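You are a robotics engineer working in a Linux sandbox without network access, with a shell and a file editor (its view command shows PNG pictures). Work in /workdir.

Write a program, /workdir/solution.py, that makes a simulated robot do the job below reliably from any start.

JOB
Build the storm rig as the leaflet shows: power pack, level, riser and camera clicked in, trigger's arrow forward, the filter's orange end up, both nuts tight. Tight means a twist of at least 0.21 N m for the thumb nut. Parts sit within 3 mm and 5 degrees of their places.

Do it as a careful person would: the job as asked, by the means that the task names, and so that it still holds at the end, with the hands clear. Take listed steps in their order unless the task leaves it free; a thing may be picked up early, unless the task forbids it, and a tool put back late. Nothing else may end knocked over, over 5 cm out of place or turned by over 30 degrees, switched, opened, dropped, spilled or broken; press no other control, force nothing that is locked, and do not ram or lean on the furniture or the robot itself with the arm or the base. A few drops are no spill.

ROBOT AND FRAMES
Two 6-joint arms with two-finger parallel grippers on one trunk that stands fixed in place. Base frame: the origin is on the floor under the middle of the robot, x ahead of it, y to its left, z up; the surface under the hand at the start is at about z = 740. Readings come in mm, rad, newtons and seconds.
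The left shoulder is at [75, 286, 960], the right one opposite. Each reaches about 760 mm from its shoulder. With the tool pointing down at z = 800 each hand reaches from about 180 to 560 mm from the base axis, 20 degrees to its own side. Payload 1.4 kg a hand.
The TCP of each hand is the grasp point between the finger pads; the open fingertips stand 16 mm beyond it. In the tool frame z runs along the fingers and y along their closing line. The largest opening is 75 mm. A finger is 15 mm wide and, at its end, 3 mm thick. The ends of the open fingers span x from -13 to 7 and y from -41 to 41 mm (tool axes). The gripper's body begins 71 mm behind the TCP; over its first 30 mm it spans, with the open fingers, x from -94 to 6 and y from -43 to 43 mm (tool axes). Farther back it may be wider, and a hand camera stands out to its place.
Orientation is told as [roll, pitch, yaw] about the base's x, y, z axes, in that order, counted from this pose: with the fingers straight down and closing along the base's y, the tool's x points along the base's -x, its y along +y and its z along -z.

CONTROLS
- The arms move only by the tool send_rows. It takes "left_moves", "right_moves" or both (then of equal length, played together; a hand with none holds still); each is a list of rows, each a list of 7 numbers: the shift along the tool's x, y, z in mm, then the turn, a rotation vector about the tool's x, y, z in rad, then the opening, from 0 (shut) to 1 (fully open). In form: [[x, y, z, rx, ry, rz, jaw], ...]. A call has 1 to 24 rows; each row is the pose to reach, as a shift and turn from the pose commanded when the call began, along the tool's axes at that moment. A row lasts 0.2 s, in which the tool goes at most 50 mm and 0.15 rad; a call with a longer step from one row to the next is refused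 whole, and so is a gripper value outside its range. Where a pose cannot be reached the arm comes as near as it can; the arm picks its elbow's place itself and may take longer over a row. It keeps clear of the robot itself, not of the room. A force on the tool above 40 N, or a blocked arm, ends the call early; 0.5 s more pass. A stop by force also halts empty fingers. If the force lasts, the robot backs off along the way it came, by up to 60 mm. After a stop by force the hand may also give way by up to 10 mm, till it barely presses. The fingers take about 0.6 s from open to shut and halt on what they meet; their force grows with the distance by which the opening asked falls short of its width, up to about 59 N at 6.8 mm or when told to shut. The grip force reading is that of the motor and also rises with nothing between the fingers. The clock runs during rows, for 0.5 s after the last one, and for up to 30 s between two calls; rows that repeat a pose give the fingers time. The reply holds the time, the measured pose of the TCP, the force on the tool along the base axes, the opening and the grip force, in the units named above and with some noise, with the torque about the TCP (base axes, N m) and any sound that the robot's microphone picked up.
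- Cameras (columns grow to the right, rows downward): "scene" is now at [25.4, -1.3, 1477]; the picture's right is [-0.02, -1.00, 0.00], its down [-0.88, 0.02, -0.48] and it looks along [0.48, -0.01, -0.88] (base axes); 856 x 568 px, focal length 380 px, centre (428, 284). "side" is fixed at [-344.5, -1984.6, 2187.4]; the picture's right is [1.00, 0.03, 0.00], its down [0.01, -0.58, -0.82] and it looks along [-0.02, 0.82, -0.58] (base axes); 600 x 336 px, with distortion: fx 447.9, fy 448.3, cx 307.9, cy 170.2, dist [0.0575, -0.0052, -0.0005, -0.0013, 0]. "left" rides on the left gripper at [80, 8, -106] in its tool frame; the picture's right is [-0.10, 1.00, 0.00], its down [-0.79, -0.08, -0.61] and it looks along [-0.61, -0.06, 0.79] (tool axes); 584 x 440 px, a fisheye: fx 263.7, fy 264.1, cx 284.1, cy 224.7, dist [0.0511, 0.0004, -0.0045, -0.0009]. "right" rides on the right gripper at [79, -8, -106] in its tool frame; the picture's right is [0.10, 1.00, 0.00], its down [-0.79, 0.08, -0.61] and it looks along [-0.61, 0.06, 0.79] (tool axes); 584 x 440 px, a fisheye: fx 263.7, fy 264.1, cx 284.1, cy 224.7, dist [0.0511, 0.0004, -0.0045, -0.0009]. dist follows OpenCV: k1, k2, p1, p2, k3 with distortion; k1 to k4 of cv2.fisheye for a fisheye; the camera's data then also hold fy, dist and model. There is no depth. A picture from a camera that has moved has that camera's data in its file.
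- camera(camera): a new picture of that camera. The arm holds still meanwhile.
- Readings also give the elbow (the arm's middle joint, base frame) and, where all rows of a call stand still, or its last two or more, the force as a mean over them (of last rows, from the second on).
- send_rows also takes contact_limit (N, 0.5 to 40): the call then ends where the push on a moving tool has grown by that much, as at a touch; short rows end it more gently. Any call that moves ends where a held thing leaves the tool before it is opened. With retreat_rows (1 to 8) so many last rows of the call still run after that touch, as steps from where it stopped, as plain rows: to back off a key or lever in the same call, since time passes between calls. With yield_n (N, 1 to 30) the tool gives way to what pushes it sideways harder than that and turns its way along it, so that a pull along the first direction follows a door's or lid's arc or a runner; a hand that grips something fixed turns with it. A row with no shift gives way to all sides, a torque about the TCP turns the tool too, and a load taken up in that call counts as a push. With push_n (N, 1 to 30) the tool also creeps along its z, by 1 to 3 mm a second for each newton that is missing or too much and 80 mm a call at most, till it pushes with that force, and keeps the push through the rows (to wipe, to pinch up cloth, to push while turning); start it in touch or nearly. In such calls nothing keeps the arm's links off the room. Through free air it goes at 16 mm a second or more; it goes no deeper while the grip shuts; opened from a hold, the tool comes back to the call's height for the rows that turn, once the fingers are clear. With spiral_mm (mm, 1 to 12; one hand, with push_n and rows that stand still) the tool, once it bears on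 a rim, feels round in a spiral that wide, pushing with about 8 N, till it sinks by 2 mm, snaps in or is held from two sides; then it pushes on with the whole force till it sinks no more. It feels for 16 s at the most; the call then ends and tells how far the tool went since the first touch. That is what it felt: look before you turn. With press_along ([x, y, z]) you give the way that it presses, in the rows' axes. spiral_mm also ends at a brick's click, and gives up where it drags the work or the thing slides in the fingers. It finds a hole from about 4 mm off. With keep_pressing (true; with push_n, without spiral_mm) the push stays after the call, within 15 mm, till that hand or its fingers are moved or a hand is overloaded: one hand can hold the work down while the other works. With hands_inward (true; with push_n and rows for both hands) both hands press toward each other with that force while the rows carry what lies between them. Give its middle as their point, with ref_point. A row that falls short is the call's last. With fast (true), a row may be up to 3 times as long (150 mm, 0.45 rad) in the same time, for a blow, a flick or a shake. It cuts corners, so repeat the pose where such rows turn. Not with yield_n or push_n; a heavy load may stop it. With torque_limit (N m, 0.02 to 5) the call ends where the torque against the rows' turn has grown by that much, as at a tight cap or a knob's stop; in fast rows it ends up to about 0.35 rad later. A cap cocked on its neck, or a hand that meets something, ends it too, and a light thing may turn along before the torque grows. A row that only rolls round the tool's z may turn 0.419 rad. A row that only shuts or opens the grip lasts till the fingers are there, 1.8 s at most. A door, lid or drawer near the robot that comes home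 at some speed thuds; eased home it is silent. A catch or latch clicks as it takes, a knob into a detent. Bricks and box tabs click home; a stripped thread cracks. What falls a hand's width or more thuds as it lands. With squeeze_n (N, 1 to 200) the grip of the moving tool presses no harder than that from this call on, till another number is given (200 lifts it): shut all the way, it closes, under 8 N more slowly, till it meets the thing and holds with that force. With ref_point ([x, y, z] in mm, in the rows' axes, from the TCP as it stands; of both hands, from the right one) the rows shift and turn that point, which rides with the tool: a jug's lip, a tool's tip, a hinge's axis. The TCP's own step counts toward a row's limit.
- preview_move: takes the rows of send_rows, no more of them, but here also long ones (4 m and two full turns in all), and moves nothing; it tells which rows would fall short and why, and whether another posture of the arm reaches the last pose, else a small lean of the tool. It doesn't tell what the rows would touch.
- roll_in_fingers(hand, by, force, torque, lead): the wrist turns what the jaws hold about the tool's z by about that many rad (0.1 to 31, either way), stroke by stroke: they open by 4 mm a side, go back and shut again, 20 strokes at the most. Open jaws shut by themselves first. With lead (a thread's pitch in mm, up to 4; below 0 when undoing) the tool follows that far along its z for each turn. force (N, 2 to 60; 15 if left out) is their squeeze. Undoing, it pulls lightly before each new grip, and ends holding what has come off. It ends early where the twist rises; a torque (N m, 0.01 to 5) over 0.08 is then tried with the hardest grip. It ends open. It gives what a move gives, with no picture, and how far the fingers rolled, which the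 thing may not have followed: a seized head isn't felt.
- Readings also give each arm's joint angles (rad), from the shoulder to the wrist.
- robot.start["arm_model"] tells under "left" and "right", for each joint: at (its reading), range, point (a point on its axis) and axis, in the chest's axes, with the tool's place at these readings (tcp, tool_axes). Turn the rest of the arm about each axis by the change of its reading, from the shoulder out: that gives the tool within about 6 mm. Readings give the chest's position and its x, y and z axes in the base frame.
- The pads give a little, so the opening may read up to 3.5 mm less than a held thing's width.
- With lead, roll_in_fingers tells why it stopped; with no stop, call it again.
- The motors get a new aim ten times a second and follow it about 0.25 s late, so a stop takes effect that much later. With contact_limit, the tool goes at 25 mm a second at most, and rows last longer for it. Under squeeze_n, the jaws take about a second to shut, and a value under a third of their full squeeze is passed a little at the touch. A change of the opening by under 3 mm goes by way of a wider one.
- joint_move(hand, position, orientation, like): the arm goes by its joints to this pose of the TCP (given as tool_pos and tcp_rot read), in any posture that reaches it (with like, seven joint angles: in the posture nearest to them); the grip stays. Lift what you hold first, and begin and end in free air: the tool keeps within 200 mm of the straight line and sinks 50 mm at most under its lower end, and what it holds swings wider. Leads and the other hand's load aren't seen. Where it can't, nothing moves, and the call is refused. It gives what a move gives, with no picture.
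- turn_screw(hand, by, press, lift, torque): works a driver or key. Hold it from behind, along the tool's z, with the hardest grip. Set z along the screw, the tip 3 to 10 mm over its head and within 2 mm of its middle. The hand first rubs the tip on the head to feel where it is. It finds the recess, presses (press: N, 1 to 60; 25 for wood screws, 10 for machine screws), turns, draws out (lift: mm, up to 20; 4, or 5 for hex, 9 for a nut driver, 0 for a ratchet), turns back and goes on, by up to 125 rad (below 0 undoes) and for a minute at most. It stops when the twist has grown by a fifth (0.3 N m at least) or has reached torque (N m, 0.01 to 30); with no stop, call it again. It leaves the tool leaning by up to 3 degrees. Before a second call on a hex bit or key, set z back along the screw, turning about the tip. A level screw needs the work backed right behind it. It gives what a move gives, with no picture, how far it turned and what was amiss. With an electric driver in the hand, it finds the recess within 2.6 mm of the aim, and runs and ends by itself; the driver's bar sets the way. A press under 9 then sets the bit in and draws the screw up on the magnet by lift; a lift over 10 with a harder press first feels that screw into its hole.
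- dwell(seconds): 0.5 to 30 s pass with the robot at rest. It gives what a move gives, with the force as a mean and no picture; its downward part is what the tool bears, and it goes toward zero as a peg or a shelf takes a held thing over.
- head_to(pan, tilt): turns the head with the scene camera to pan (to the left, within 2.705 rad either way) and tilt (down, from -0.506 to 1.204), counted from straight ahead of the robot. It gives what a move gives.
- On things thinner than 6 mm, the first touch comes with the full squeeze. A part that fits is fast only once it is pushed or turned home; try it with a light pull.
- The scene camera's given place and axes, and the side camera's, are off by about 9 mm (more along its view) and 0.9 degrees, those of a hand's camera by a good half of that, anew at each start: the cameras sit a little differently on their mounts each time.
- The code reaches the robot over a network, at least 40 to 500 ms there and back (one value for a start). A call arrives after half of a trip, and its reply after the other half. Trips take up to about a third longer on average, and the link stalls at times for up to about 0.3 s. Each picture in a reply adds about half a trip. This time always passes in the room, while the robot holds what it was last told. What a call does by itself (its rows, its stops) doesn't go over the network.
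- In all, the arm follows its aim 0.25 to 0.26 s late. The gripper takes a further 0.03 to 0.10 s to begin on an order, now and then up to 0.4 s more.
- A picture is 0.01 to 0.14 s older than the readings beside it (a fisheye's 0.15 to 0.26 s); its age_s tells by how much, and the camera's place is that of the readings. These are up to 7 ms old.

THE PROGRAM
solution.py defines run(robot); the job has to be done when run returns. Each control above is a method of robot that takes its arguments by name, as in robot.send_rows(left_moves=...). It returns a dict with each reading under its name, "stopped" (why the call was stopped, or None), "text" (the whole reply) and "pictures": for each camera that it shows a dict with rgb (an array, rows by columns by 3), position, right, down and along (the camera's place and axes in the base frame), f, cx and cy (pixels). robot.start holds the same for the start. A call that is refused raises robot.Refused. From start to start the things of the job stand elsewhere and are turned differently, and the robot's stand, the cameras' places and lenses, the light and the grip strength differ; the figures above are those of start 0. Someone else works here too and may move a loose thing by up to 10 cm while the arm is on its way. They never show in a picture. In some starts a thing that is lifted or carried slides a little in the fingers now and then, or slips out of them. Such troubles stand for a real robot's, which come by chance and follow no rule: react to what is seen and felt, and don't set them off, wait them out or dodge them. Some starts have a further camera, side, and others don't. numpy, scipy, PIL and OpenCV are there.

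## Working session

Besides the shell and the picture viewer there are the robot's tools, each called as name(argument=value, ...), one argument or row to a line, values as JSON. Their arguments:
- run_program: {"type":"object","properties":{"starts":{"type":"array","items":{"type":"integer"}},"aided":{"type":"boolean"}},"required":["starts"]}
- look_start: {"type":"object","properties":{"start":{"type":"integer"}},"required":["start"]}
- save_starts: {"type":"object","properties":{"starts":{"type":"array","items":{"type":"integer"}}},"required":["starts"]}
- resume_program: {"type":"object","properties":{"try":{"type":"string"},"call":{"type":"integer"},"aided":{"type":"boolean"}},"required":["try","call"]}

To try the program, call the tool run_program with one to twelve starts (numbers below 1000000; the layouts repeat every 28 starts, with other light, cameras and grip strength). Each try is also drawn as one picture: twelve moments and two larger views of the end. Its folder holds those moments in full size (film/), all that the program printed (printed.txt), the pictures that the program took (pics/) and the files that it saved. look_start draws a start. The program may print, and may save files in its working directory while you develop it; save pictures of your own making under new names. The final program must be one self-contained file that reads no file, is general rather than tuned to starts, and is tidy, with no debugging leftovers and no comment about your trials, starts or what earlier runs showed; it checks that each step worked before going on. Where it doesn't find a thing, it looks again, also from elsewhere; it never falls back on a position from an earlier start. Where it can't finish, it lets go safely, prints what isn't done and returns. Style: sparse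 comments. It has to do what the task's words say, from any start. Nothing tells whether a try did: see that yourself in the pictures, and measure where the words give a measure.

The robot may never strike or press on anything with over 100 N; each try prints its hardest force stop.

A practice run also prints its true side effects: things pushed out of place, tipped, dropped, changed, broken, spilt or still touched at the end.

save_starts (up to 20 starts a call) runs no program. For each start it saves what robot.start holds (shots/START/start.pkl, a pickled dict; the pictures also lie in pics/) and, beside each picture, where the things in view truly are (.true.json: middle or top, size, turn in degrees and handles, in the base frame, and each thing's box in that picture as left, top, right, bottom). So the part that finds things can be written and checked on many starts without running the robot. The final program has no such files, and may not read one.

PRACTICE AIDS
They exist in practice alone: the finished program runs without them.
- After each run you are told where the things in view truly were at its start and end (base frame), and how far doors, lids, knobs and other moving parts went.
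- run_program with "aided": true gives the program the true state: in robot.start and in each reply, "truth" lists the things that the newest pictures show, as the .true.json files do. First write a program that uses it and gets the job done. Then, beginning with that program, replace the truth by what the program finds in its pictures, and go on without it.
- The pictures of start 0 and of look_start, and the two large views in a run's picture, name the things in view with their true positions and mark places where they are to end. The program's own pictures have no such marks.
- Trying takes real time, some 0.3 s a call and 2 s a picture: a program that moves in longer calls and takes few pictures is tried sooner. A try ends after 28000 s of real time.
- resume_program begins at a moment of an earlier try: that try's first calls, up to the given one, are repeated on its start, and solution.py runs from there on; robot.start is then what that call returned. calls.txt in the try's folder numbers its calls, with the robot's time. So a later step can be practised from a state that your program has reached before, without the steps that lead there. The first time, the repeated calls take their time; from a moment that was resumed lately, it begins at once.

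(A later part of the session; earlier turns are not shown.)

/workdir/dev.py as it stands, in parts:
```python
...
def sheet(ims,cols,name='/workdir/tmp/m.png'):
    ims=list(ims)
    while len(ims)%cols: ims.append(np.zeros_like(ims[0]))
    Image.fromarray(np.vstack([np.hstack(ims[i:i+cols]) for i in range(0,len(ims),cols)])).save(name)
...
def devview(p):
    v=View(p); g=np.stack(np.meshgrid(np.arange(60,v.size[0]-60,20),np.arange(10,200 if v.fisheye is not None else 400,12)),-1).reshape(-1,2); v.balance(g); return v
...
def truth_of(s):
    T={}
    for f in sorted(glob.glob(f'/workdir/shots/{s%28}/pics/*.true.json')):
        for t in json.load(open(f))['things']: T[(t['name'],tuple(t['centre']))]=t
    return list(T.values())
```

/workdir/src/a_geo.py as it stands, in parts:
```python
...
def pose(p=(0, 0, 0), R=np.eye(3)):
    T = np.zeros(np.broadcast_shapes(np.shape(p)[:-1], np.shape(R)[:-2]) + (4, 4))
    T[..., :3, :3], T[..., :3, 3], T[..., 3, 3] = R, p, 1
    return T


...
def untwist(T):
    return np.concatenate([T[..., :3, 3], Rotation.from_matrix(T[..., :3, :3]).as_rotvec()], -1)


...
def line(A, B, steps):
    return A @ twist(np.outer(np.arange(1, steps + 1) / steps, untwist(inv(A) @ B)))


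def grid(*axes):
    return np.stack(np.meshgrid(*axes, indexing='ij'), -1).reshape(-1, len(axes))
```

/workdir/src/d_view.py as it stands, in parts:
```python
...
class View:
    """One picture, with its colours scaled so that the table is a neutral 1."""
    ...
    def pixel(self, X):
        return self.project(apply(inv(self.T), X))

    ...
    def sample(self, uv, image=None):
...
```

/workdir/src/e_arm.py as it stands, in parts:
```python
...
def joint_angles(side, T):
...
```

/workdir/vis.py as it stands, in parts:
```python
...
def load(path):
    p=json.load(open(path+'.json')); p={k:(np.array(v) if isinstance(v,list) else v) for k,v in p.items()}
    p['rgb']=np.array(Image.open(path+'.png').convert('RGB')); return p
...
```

View /workdir/start0/pics/000_scene.png

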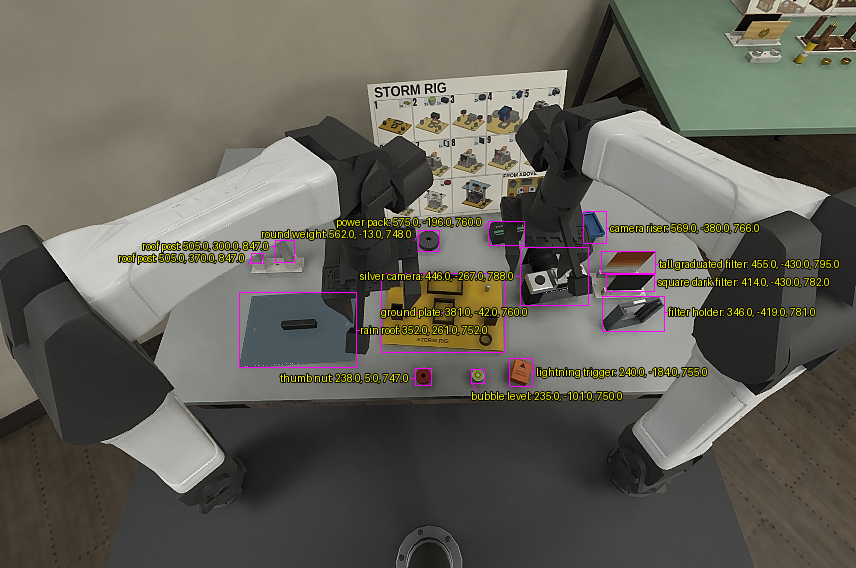

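```bash
cd /workdir && cat tmp/a.py && cat mv0.py && python - <<'E'
exec(open('dev.py').read())
for t in truth_of(0): print(t)
print(json.load(open('shots/0/pics/000_scene.true.json')).keys())
E
ls runs/ runs/004_start0/pics
```

```text
import pickle, json, glob, numpy as np, cv2
from PIL import Image
for s in range(28):
    st=pickle.load(open(f'shots/{s}/start.pkl','rb'))
    T={}
    for f in sorted(glob.glob(f'shots/{s}/pics/*.true.json')):
        for t in json.load(open(f))['things']:
            T[(t['name'],tuple(t['centre']))]=t
    print('---',s, st['left_tool_pos'], st['right_tool_pos'], st['chest position'], st['head pan, tilt'], list(st['pictures'].keys()))
    print('; '.join(f"{k[0]} {[int(c) for c in k[1]]} y{t['yaw']:.0f}"+(f" t{t['tilt']}" if t['tilt'] else '') for k,t in sorted(T.items())))
import pickle,time
class H:
    def __init__(s,robot): s.robot=robot; s.r=robot.start; s.jaw={'left':1,'right':1}; s.log=[]; s.cmd={}
    def pose(s,h): return np.array(s.r[h+'_tool_pos']),rot_of(s.r[h+'_tcp_rot'])
    def q(s,h): return np.delete(s.r[h+'_joint angles'],2)
    def rows(s,h,poses,**kw):
        for i in range(0,len(poses),24):
            p,R=s.cmd.get(h) or s.pose(h); part=poses[i:i+24]
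            rows=[[*(R.T@(a-p)).tolist(),*Rot.from_matrix(R.T@B).as_rotvec().tolist(),s.jaw[h]] for a,B in part]
            s.r=s.robot.send_rows(**{h+'_moves':rows},**kw)
            s.cmd[h]=part[-1]
            if s.r['stopped'] or np.linalg.norm(s.pose(h)[0]-part[-1][0])>8: print('off',h,s.r['stopped'],s.pose(h)[0]-part[-1][0],len(part),{k:v for k,v in s.r.items() if 'short' in k or 'joint ang' in k}); s.cmd[h]=None; return
    def line(s,h,way,step=40,**kw):
        p,R=s.cmd.get(h) or s.pose(h); out=[]
        for a,B in way:
            rv=Rot.from_matrix(R.T@B).as_rotvec(); n=int(max(np.linalg.norm(a-p)/step,np.linalg.norm(rv)/.13))+1
            out+=[(p+(a-p)*k/n,R@Rot.from_rotvec(rv*k/n).as_matrix()) for k in range(1,n+1)]; p,R=a,B
        s.rows(h,out,**kw)
    def shot(s,c,tag=''):
        r=s.robot.camera(camera=c); s.log.append((tag,c,{**s.r,**r})); return r['pictures'][c]
    def save(s): pickle.dump(s.log,open('log.pkl','wb'))
def boxes(truth):
    return [(np.array(t['centre']),Rz(np.radians(t['yaw'])),np.array(t['size'])/2) for t in truth if t['name']!='leaflet']
SPH=np.array([[-3,38,8,10],[-3,-38,8,10],[-10,40,-25,18],[-10,-40,-25,18],[-20,40,-60,28],[-20,-40,-60,28],[-65,25,-85,32],[-65,-25,-85,32],[-44,0,-125,36],[80,0,-106,24],[40,0,-106,18]],float)
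def clear(h,p,R,B):
    q,m=ik(h,p,R)
    if m<.08: return -1
    J=fk(h,q)[2]; C=[p+SPH[:,:3]@R.T]; r=[SPH[:,3]]
    for a,b in ((J[1],J[2]),(J[2],J[3])): C.append(np.linspace(a,b,6)); r.append(np.full(6,42.))
    C=np.vstack(C); r=np.hstack(r); d=(C[:,2]-740-r).min()
    for c,A,hs in B: d=min(d,(np.linalg.norm(np.maximum(np.abs((C-c)@A)-hs,0),axis=1)-r).min())
    return d
def jpath(h,q0,q1):
    for n in range(2,200):
        P=[fk(h,q0+(q1-q0)*k/n)[:2] for k in range(n+1)]
        if all(np.linalg.norm(a[0]-b[0])<46 and Rot.from_matrix(a[1].T@b[1]).magnitude()<.14 for a,b in zip(P,P[1:])): return P[1:]
def selfok(h,p,R):
    c=p+R@[80,0,-106]
    return np.hypot(c[0]-60,c[1]+300*SG[h])>150 and np.hypot(p[0]-60,p[1]+300*SG[h])>190
def go(s,h,p,R,B,rng,m=14):
    q0=ik(h,*(s.cmd.get(h) or s.pose(h)))[0]; q1=ik(h,p,R)[0]
    for k in range(30):
        qs=[q0,q1] if k==0 else [q0,(q0+q1)/2+rng.normal(size=6)*.15+[0,-.3,-.1,0,0,0],q1]
        P=[x for a,b in zip(qs,qs[1:]) for x in jpath(h,a,b)]
        if all(clear(h,*x,B)>m and selfok(h,*x) for x in P): s.rows(h,P); return True
{'name': 'ground plate', 'centre': [381.0, -42.0, 760.0], 'size': [250.0, 170.0, 41.0], 'yaw': -95.0, 'tilt': 0, 'foot_top_z': [740.0, 781.0], 'box': [433, 161, 471, 193]}
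{'name': 'lightning trigger', 'centre': [240.0, -184.0, 755.0], 'size': [34.0, 45.0, 30.0], 'yaw': 68.0, 'tilt': 0, 'foot_top_z': [740.0, 770.0], 'box': [426, 188, 436, 197]}
{'name': 'filter holder', 'centre': [346.0, -419.0, 781.0], 'size': [84.0, 23.0, 83.0], 'yaw': -78.0, 'tilt': 0, 'foot_top_z': [740.0, 823.0], 'box': [457, 208, 474, 234]}
{'name': 'square dark filter', 'centre': [414.0, -430.0, 782.0], 'size': [75.0, 2.0, 75.0], 'yaw': -90.0, 'tilt': 2, 'foot_top_z': [745.0, 820.0], 'box': [477, 211, 486, 232]}
{'name': 'tall graduated filter', 'centre': [455.0, -430.0, 795.0], 'size': [75.0, 2.0, 100.0], 'yaw': -90.0, 'tilt': 2, 'foot_top_z': [745.0, 845.0], 'box': [487, 207, 496, 232]}
{'name': 'round weight', 'centre': [693.0, 200.0, 748.0], 'size': [50.0, 50.0, 16.0], 'yaw': -71.0, 'tilt': 0, 'foot_top_z': [740.0, 756.0], 'box': [493, 150, 502, 157]}
{'name': 'round weight', 'centre': [562.0, -13.0, 748.0], 'size': [50.0, 50.0, 16.0], 'yaw': 179.0, 'tilt': 0, 'foot_top_z': [740.0, 756.0], 'box': [480, 172, 490, 179]}
{'name': 'roof post', 'centre': [505.0, 370.0, 847.0], 'size': [16.0, 16.0, 204.0], 'yaw': -90.0, 'tilt': 0, 'foot_top_z': [745.0, 949.0], 'box': [456, 121, 463, 136]}
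{'name': 'roof post', 'centre': [505.0, 300.0, 847.0], 'size': [16.0, 16.0, 204.0], 'yaw': -90.0, 'tilt': 0, 'foot_top_z': [745.0, 949.0], 'box': [459, 122, 467, 141]}
{'name': 'rain roof', 'centre': [352.0, 261.0, 752.0], 'size': [230.0, 160.0, 24.0], 'yaw': -88.0, 'tilt': 0, 'foot_top_z': [740.0, 764.0], 'box': [424, 137, 454, 160]}
{'name': 'camera riser', 'centre': [569.0, -380.0, 766.0], 'size': [52.0, 66.0, 52.0], 'yaw': 99.0, 'tilt': 0, 'foot_top_z': [740.0, 792.0], 'box': [503, 211, 522, 226]}
{'name': 'power pack', 'centre': [575.0, -196.0, 760.0], 'size': [71.0, 39.0, 40.0], 'yaw': -81.0, 'tilt': 0, 'foot_top_z': [740.0, 780.0], 'box': [492, 187, 507, 203]}
{'name': 'bubble level', 'centre': [235.0, -101.0, 750.0], 'size': [25.0, 25.0, 19.0], 'yaw': -37.0, 'tilt': 0, 'foot_top_z': [740.0, 759.0], 'box': [424, 181, 430, 187]}
{'name': 'silver camera', 'centre': [446.0, -267.0, 788.0], 'size': [124.0, 104.0, 97.0], 'yaw': 100.0, 'tilt': 0, 'foot_top_z': [740.0, 837.0], 'box': [461, 187, 494, 215]}
{'name': 'thumb nut', 'centre': [501.0, 212.0, 747.0], 'size': [30.0, 30.0, 14.0], 'yaw': 5.0, 'tilt': 0, 'foot_top_z': [740.0, 754.0]}
{'name': 'thumb nut', 'centre': [238.0, 5.0, 747.0], 'size': [30.0, 30.0, 14.0], 'yaw': -110.0, 'tilt': 0, 'foot_top_z': [740.0, 754.0], 'box': [421, 170, 426, 174]}
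dict_keys(['time_s', 'things'])
runs/:
003_start6
004_start0
005_start0
006_start0
006_start12
006_start14
007_start0
007_start12
007_start14
007_start3
008_start0
008_start1
008_start10
008_start20
008_start21
008_start5
009_start12
010_start14
011_start0
012_start0
012_start1

runs/004_start0/pics:
000_left.json
000_left.png
000_right.json
000_right.png
000_scene.json
000_scene.png
000_side.json
000_side.png
004_right.json
004_right.png
007_right.json
007_right.png
009_right.json
009_right.png
011_right.json
011_right.png
013_right.json
013_right.png
016_right.json
016_right.png
018_right.json
018_right.png
020_right.json
020_right.png
022_right.json
022_right.png
025_right.json
025_right.png
027_right.json
027_right.png
029_right.json
029_right.png
031_right.json
031_right.png
034_right.json
034_right.png
036_right.json
036_right.png
```

```bash
cd /workdir && python - <<'E'
exec(open('dev.py').read())
ab={'ground plate':'PL','lightning trigger':'tr','filter holder':'ho','square dark filter':'df','tall graduated filter':'gf','round weight':'w','roof post':'po','rain roof':'ro','camera riser':'ri','power pack':'pk','bubble level':'lv','silver camera':'ca','thumb nut':'n','leaflet':'LF'}
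for s in range(28):
    T=sorted(truth_of(s),key=lambda t:ab.get(t['name'],t['name']))
    print(s,' '.join(f"{ab.get(t['name'],t['name'])}{t['centre'][0]:.0f},{t['centre'][1]:.0f}"+(f"/{t['yaw']:.0f}" if ab.get(t['name']) in('PL','LF','ca','ro','ho','df') else '') for t in T))
E
cat tmp/f.py
```

```text
0 PL381,-42/-95 ca446,-267/100 df414,-430/-90 gf455,-430 ho346,-419/-78 lv235,-101 n501,212 n238,5 pk575,-196 po505,370 po505,300 ri569,-380 ro352,261/-88 tr240,-184 w693,200 w562,-13
1 PL353,-58/-91 ca360,-301/-91 df364,-480/-90 gf405,-480 ho254,-511/-28 lv494,-5 n200,56 n294,-447 pk489,-217 po455,320 po455,250 ri219,-316 ro295,212/158 tr566,-385 w325,385 w584,238
2 PL451,-119/-92 ca603,-372/-178 df464,-480/-90 gf505,-480 ho300,-514/-95 lv316,-249 n298,-189 n251,-42 pk644,-52 po555,320 po555,250 ri386,-382 ro404,210/-60 tr565,-499 w623,327 w578,85
3 PL440,-218/-84 ca528,-426/5 df464,-580/-90 gf505,-580 ho357,-552/119 lv584,-329 n298,-143 n292,-412 pk604,-215 po555,220 po555,150 ri409,-438 ro374,52/-88 tr566,-577 w523,27 w728,122
4 PL421,-38/-91 ca495,-298/-71 df414,-430/-90 gf455,-430 ho293,-495/84 lv265,-35 n259,22 n585,-39 pk594,-152 po505,370 po505,300 ri365,-282 ro345,228/-162 tr536,-469 w642,254 w598,72
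5 PL454,-249/-95 ca516,-485/61 df414,-630/-90 gf455,-630 ho272,-530/121 lv247,-675 n249,-162 n302,-348 pk277,-224 po505,170 po505,100 ri378,-461 ro353,130/62 tr308,-651 w608,113 w624,-55
6 PL518,-23/-115 ca460,-259/9 df464,-380/-90 gf505,-380 ho552,-481/0 lv332,-119 n324,-174 n350,-11 pk593,-345 po555,420 po555,350 ri324,-351 ro413,362/-72 tr330,-255 w669,264 w674,426
7 PL456,-106/-90 ca645,-434/105 df514,-480/-90 gf555,-480 ho352,-522/89 lv504,-283 n625,-123 n313,-213 pk668,-203 po605,320 po605,250 ri418,-309 ro441,174/103 tr423,-471 w619,13 w521,352
8 PL355,-50/-90 ca400,-279/26 df364,-430/-90 gf405,-430 ho301,-458/-92 lv195,-58 n217,51 n481,42 pk518,-301 po455,370 po455,300 ri258,-271 ro279,349/-87 tr503,-526 w546,243 w360,150
9 PL394,-48/-87 ca510,-285/103 df414,-430/-90 gf455,-430 ho395,-249/-62 lv244,-90 n585,-89 n235,-14 pk563,-9 po505,370 po505,300 ri305,-271 ro344,285/-71 tr290,-456 w550,181 w576,73
10 PL450,-172/-90 ca372,-394/128 df464,-530/-90 gf505,-530 ho591,-399/-132 lv258,-9 n310,-212 n282,-145 pk599,-221 po555,270 po555,200 ri318,-539 ro416,103/-88 tr637,-494 w614,-18 w626,-125
11 PL421,-90/-87 ca408,-327/42 df414,-480/-90 gf455,-480 ho322,-495/-55 lv627,-244 n273,28 n268,-133 pk574,-88 po505,320 po505,250 ri270,-299 ro357,314/104 tr276,-405 w621,128 w474,126
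12 PL417,-122/-85 ca460,-356/129 df414,-530/-90 gf455,-530 ho264,-500/108 lv228,-302 n243,-57 n255,-181 pk605,-158 po505,270 po505,200 ri308,-364 ro338,182/-111 tr625,-403 w579,44 w628,241
13 PL451,-112/-91 ca482,-331/-102 df464,-480/-90 gf505,-480 ho389,-455/-139 lv348,-531 n325,-95 n281,-394 pk625,-363 po555,320 po555,250 ri307,-270 ro377,155/-10 tr365,-369 w407,414 w624,-47
14 PL456,-131/-93 ca452,-387/177 df464,-530/-90 gf505,-530 ho423,-609/-17 lv288,-250 n404,134 n287,-193 pk618,-87 po555,270 po555,200 ri363,-502 ro388,281/10 tr302,-371 w672,289 w727,177
15 PL455,-100/-90 ca418,-356/96 df464,-480/-90 gf505,-480 ho569,-434/-40 lv308,-113 n305,-270 n307,11 pk627,43 po555,320 po555,250 ri389,-529 ro420,197/106 tr308,-349 w561,421 w630,-148
16 PL359,-117/-90 ca304,-329/11 df364,-480/-90 gf405,-480 ho357,-587/4 lv230,-207 n207,-136 n523,-209 pk514,-23 po455,320 po455,250 ri476,-364 ro281,266/76 tr505,-459 w448,172 w506,76
17 PL463,-132/-98 ca510,-372/85 df514,-530/-90 gf555,-530 ho698,-578/-67 lv408,-457 n441,63 n328,-129 pk654,-306 po605,270 po605,200 ri435,-566 ro480,274/-97 tr362,-385 w656,-65 w611,63
18 PL401,-171/-67 ca413,-415/-9 df414,-530/-90 gf455,-530 ho368,-619/11 lv285,65 n540,65 n345,71 pk604,-278 po505,270 po505,200 ri282,-377 ro355,223/-2 tr518,-430 w603,-146 w612,230
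19 PL324,-294/93 ca398,-528/-14 df364,-680/-90 gf405,-680 ho478,-659/-32 lv496,-277 n197,-393 n564,-298 pk555,-480 po455,120 po455,50 ri267,-507 ro302,97/-76 tr210,-803 w492,-43 w666,-89
20 PL405,0/-90 ca559,-271/169 df414,-380/-90 gf455,-380 ho387,-513/41 lv256,-158 n272,85 n242,-33 pk564,-29 po505,420 po505,350 ri413,-225 ro339,290/-106 tr624,-148 w719,203 w559,110
21 PL359,-131/-92 ca492,-378/156 df364,-530/-90 gf405,-530 ho241,-569/-96 lv261,-340 n236,13 n226,-170 pk513,-67 po455,270 po455,200 ri333,-334 ro299,221/-107 tr201,-315 w644,190 w475,55
22 PL427,-275/-97 ca407,-507/15 df414,-630/-90 gf455,-630 ho544,-637/114 lv570,-326 n564,-92 n293,-155 pk261,-239 po505,170 po505,100 ri544,-494 ro331,95/-100 tr332,-648 w506,25 w610,186
23 PL427,-69/-87 ca399,-320/32 df414,-480/-90 gf455,-480 ho273,-511/-104 lv264,-333 n255,-61 n239,-136 pk525,-356 po505,320 po505,250 ri261,-235 ro340,265/16 tr278,-424 w593,120 w595,-130
24 PL419,-38/-91 ca575,-268/35 df464,-430/-90 gf505,-430 ho377,-468/-124 lv329,-213 n370,121 n313,-418 pk676,-391 po555,370 po555,300 ri403,-252 ro381,289/123 tr388,-371 w652,-49 w712,186
25 PL355,-122/-92 ca504,-376/35 df364,-480/-90 gf405,-480 ho284,-440/64 lv242,-364 n218,4 n469,43 pk516,-95 po455,320 po455,250 ri301,-334 ro316,189/-92 tr500,-584 w566,120 w451,426
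26 PL517,-157/-87 ca548,-400/-86 df514,-530/-90 gf555,-530 ho592,-645/-134 lv340,20 n658,-51 n361,-188 pk370,-327 po605,270 po605,200 ri737,-513 ro441,216/28 tr377,-445 w710,161 w443,41
27 PL539,-139/-87 ca592,-367/87 df514,-530/-90 gf555,-530 ho548,-625/-34 lv437,-350 n378,-47 n381,-259 pk705,-255 po605,270 po605,200 ri452,-539 ro460,241/-86 tr369,-410 w717,287 w546,71
import sys; sys.path.insert(0,'.')
from vis import *
import glob
tl=np.array([754.5,106.5,997]);tr=np.array([793.6,-306.3,997])
u=(tr-tl)/np.linalg.norm(tr-tl); back=np.array([-u[1],u[0],0]); up=0.5*back+np.array([0,0,.866]); a=tl-297*up
fs=sorted(glob.glob('runs/004_start0/pics/0*_right.png'))[1:]
k=0;rows=[]
for v in (225,140,60):
    row=[]
    for s in (380,295,210,125,45):
        p=load(fs[k][:-4]);k+=1
        row.append(rect(p,a+u*(s-55)+up*(v+45),u,-up,110,110,5))
    rows.append(row[::-1])
Image.fromarray(np.vstack([np.hstack(r[:3]) for r in rows])).save('tmp/m.png')
Image.fromarray(np.vstack([np.hstack(r[3:]) for r in rows])).save('tmp/m2.png')
```

```bash
cd /workdir && cat > tmp/top.py <<'E'
exec(open('dev.py').read())
ims=[]
for s in map(int,sys.argv[1:]):
    st=pickle.load(open(f'shots/{s}/start.pkl','rb')); v=devview(st['pictures']['scene'])
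    g=grid(np.arange(1000,50,-3.),np.arange(750,-1050,-3.)); uv=v.pixel(np.c_[g,np.full(len(g),740)]).reshape(317,600,2)
    im=(np.clip(v.sample(uv)*170,0,255)).astype(np.uint8)
    for x in range(100,1000,100): cv2.line(im,(0,(1000-x)//3),(8,(1000-x)//3),(255,0,0)); cv2.putText(im,str(x),(10,(1000-x)//3+4),0,.35,(255,255,0))
    for y in range(-900,700,300): cv2.putText(im,str(y),((750-y)//3-10,312),0,.35,(255,255,0))
    cv2.putText(im,str(s),(560,20),0,.7,(255,0,0),2)
    ims.append(im)
sheet(ims,3)
E
python tmp/top.py 27 26 17 7 19 6 8 3 5
```

```text
(no output)
```

View /workdir/tmp/m.png

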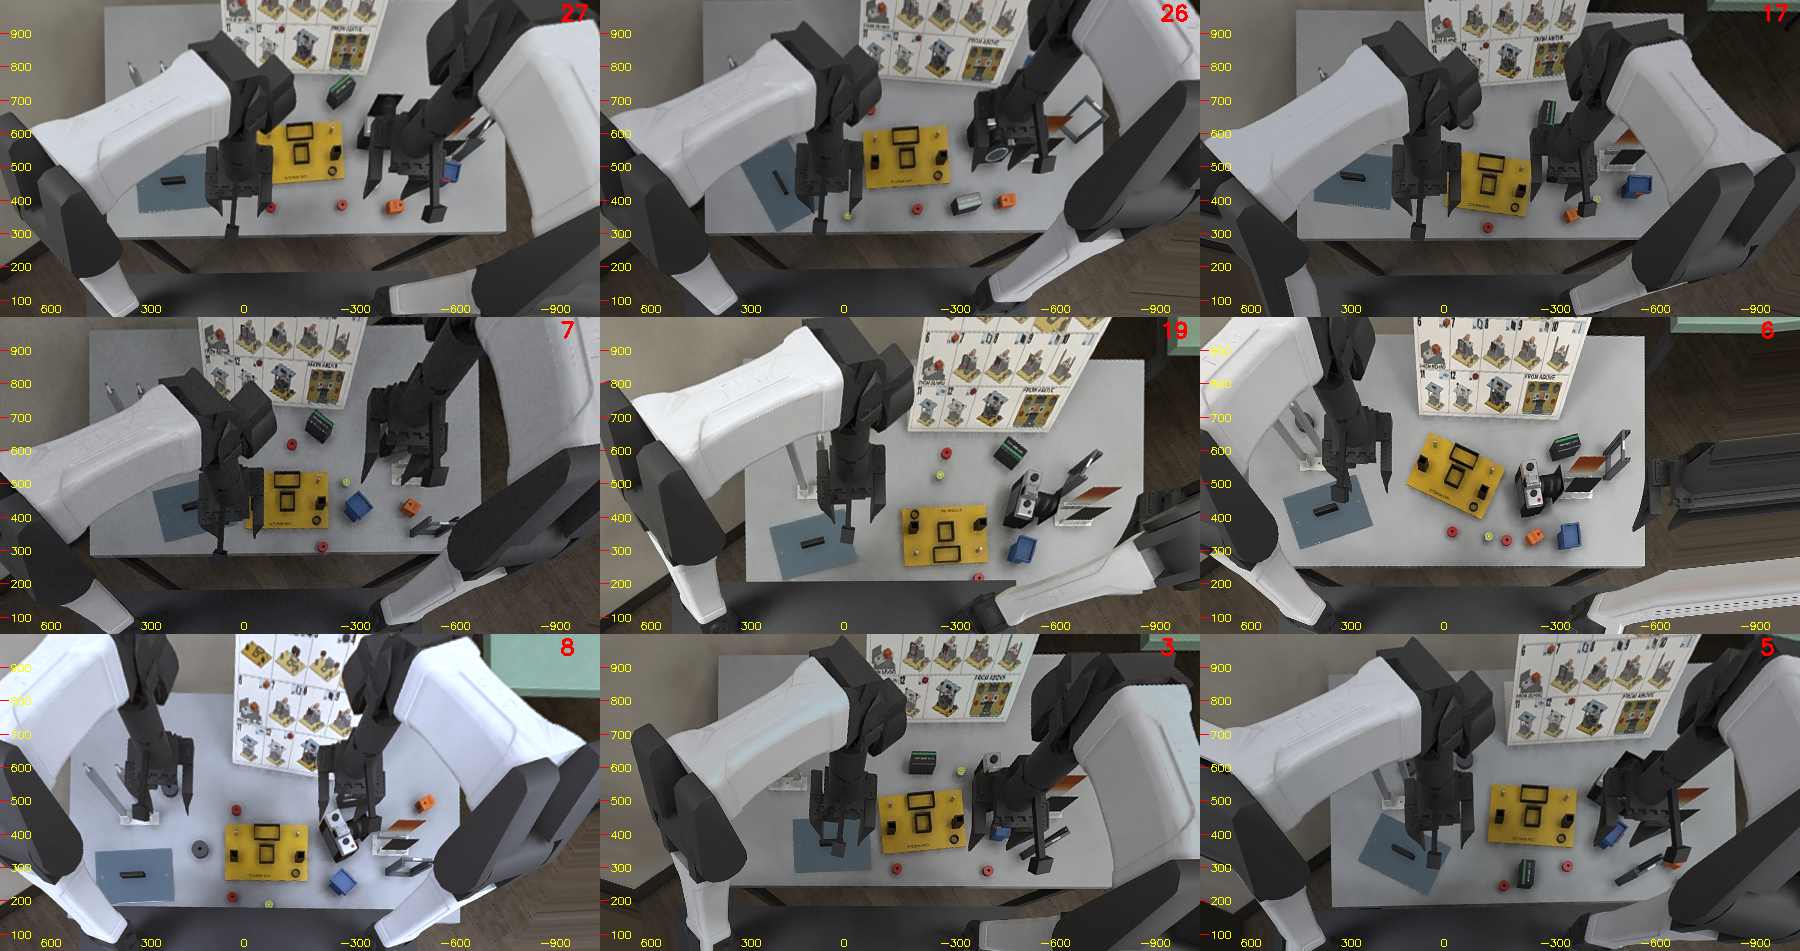

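```bash
cd /workdir && python - <<'E'
exec(open('dev.py').read())
np.set_printoptions(precision=4)
for s in range(28):
    st=pickle.load(open(f'shots/{s}/start.pkl','rb'))
    o=[]
    for h,side in (('left',-1),('right',1)):
        T=pose(st[h+'_tool_pos'],Rotation.from_euler('xyz',st[h+'_tcp_rot']).as_matrix())@TOOL_DOWN
        v=View(st['pictures'][h]); o.append((np.round(T[:3,3]).astype(int).tolist(),np.round(st[h+'_tcp_rot'],1).tolist(),round(float(np.abs(joint_angles(side,T)-np.delete(st[h+'_joint angles'],2)).max()),3), np.round(untwist(inv(MOUNTS[h])@inv(T)@v.told)[:3],1).tolist()))
    if s<3 or s in(6,19) or max(o[0][2],o[1][2])>.004: print(s,st['chest position'],st['head pan, tilt'],o)
    else: print(s,o[0][0],o[1][0],o[1][1],o[1][3])
print({k:v for k,v in st['pictures']['left'].items() if k!='rgb'})
print(st.keys()); print(st['left_joint angles'],st['left_tool_pos'],st['left_tcp_rot'])
E
```

```text
0 [-0.2, 0.1, 959.8] [-0.019, 1.068] [([264, 66, 994], [-0.0, 0.0, -0.0], 0.001, [-0.7, -0.3, -0.0]), ([347, -187, 958], [0.0, 0.0, 0.0], 0.001, [0.0, 0.4, 0.0])]
1 [-0.2, -0.1, 960.0] [-0.096, 1.134] [([272, 37, 978], [0.0, -0.0, -0.0], 0.002, [-0.2, 0.7, 0.0]), ([371, -219, 959], [0.0, -0.0, 0.0], 0.002, [0.4, 0.1, -0.1])]
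2 [-0.1, 0.2, 959.9] [-0.192, 1.066] [([272, 32, 958], [-0.0, -0.0, -0.0], 0.001, [-0.0, -0.4, -0.5]), ([343, -254, 1012], [0.0, -0.0, 0.0], 0.002, [-0.7, -0.2, -0.2])]
3 [274, -12, 958] [260, -297, 983] [0.0, 0.0, 0.0] [-0.4, -0.3, -0.4]
4 [324, 78, 959] [353, -178, 958] [0.0, -0.0, 0.0] [0.0, 0.5, -0.1]
5 [274, 0, 959] [269, -363, 958] [0.0, -0.0, 0.0] [-0.1, -0.1, 2.7]
6 [0.2, -0.0, 960.1] [0.103, 1.012] [([355, 175, 959], [-0.0, -0.0, -0.0], 0.002, [0.2, 0.8, 0.0]), ([272, -449, 958], [-0.0, 0.0, -0.0], 0.002, [0.4, 0.0, -0.2])]
7 [267, 50, 959] [335, -256, 1027] [0.0, -0.0, 0.0] [-0.1, 0.3, 0.3]
8 [354, 177, 958] [346, -191, 958] [0.0, -0.0, 0.0] [-0.7, 0.2, 0.1]
9 [268, 61, 958] [336, -207, 959] [0.0, -0.0, 0.0] [0.1, -0.2, -0.1]
10 [274, 12, 958] [294, -297, 1024] [0.0, 0.0, 0.0] [0.2, -0.3, -0.3]
11 [272, 39, 958] [331, -215, 958] [0.0, -0.0, 0.0] [0.3, -0.1, -0.3]
12 [270, 46, 986] [321, -291, 959] [-0.0, 0.0, 0.0] [-0.1, -0.1, -0.2]
13 [274, -19, 958] [166, -536, 982] [-0.0, 0.0, -0.0] [0.4, 0.0, -0.0]
14 [272, 39, 958] [370, -238, 958] [-0.0, -0.0, 0.0] [0.5, -0.4, -0.2]
15 [267, 54, 990] [336, -207, 958] [0.0, -0.0, 0.0] [-0.2, 0.2, -0.1]
16 [274, 20, 958] [284, -275, 1016] [0.0, -0.0, 0.0] [-0.2, -0.3, -0.2]
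17 [273, 26, 984] [317, -237, 958] [0.0, -0.0, 0.0] [-0.1, 0.1, 0.0]
18 [324, 87, 958] [331, -218, 994] [-0.0, -0.0, 0.0] [0.5, -0.1, -0.3]
19 [0.1, -0.0, 959.9] [-0.326, 1.201] [([273, -16, 960], [-0.0, 0.0, -0.0], 0.003, [-0.4, -0.1, 0.1]), ([187, -627, 959], [-0.0, 0.0, -0.0], 0.002, [0.1, 0.4, -0.1])]
20 [311, 124, 958] [304, -140, 958] [0.0, -0.0, 0.0] [-0.3, -0.0, -0.1]
21 [308, 369, 956] [292, -268, 958] [-0.0, -0.0, 0.0] [-0.3, 0.1, -0.1]
22 [274, -1, 958] [211, -614, 959] [-0.0, 0.0, -0.0] [0.3, -0.2, 0.0]
23 [274, 18, 958] [296, -261, 958] [0.0, 0.0, 0.0] [-0.4, -0.3, -0.3]
24 [263, 72, 979] [362, -276, 958] [0.0, -0.0, 0.0] [0.1, 0.2, 0.3]
25 [286, 427, 958] [290, -164, 1004] [0.0, 0.0, 0.0] [-0.2, 0.0, 0.2]
26 [270, 48, 959] [358, -293, 959] [-0.0, -0.0, 0.0] [0.2, -0.3, -0.3]
27 [272, 28, 959] [291, -267, 989] [-0.0, 0.0, 0.0] [0.1, 0.1, 0.0]
{'position': array([ 191.8,   36.9, 1065.7]), 'right': array([ 0.1036,  0.9945, -0.0073]), 'down': array([ 0.7867, -0.0774,  0.6123]), 'along': array([ 0.6085, -0.0692, -0.7906]), 'f': 263.7, 'cx': 284.1, 'cy': 224.7, 'fy': 264.1, 'dist': array([ 0.0511,  0.0004, -0.0045, -0.0009]), 'model': 'fisheye', 'age_s': 0.244}
dict_keys(['stopped', 'text', 'clock', 'left_tool_pos', 'left_tcp_rot', 'left_wrist_force', 'left_ft_torque', 'left_grip_width', 'left_gripper_force', 'left_joint angles', 'left_elbow', 'right_tool_pos', 'right_tcp_rot', 'right_wrist_force', 'right_ft_torque', 'right_grip_width', 'right_gripper_force', 'right_joint angles', 'right_elbow', 'chest position', 'chest axes', 'head pan, tilt', 'pictures', 'arm_model'])
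[0.815, 0.387, 0.0, 1.445, 1.304, 1.566, 0.81] [271.5, 28.1, 958.6] [-0.007, 0.0, -0.005]
```

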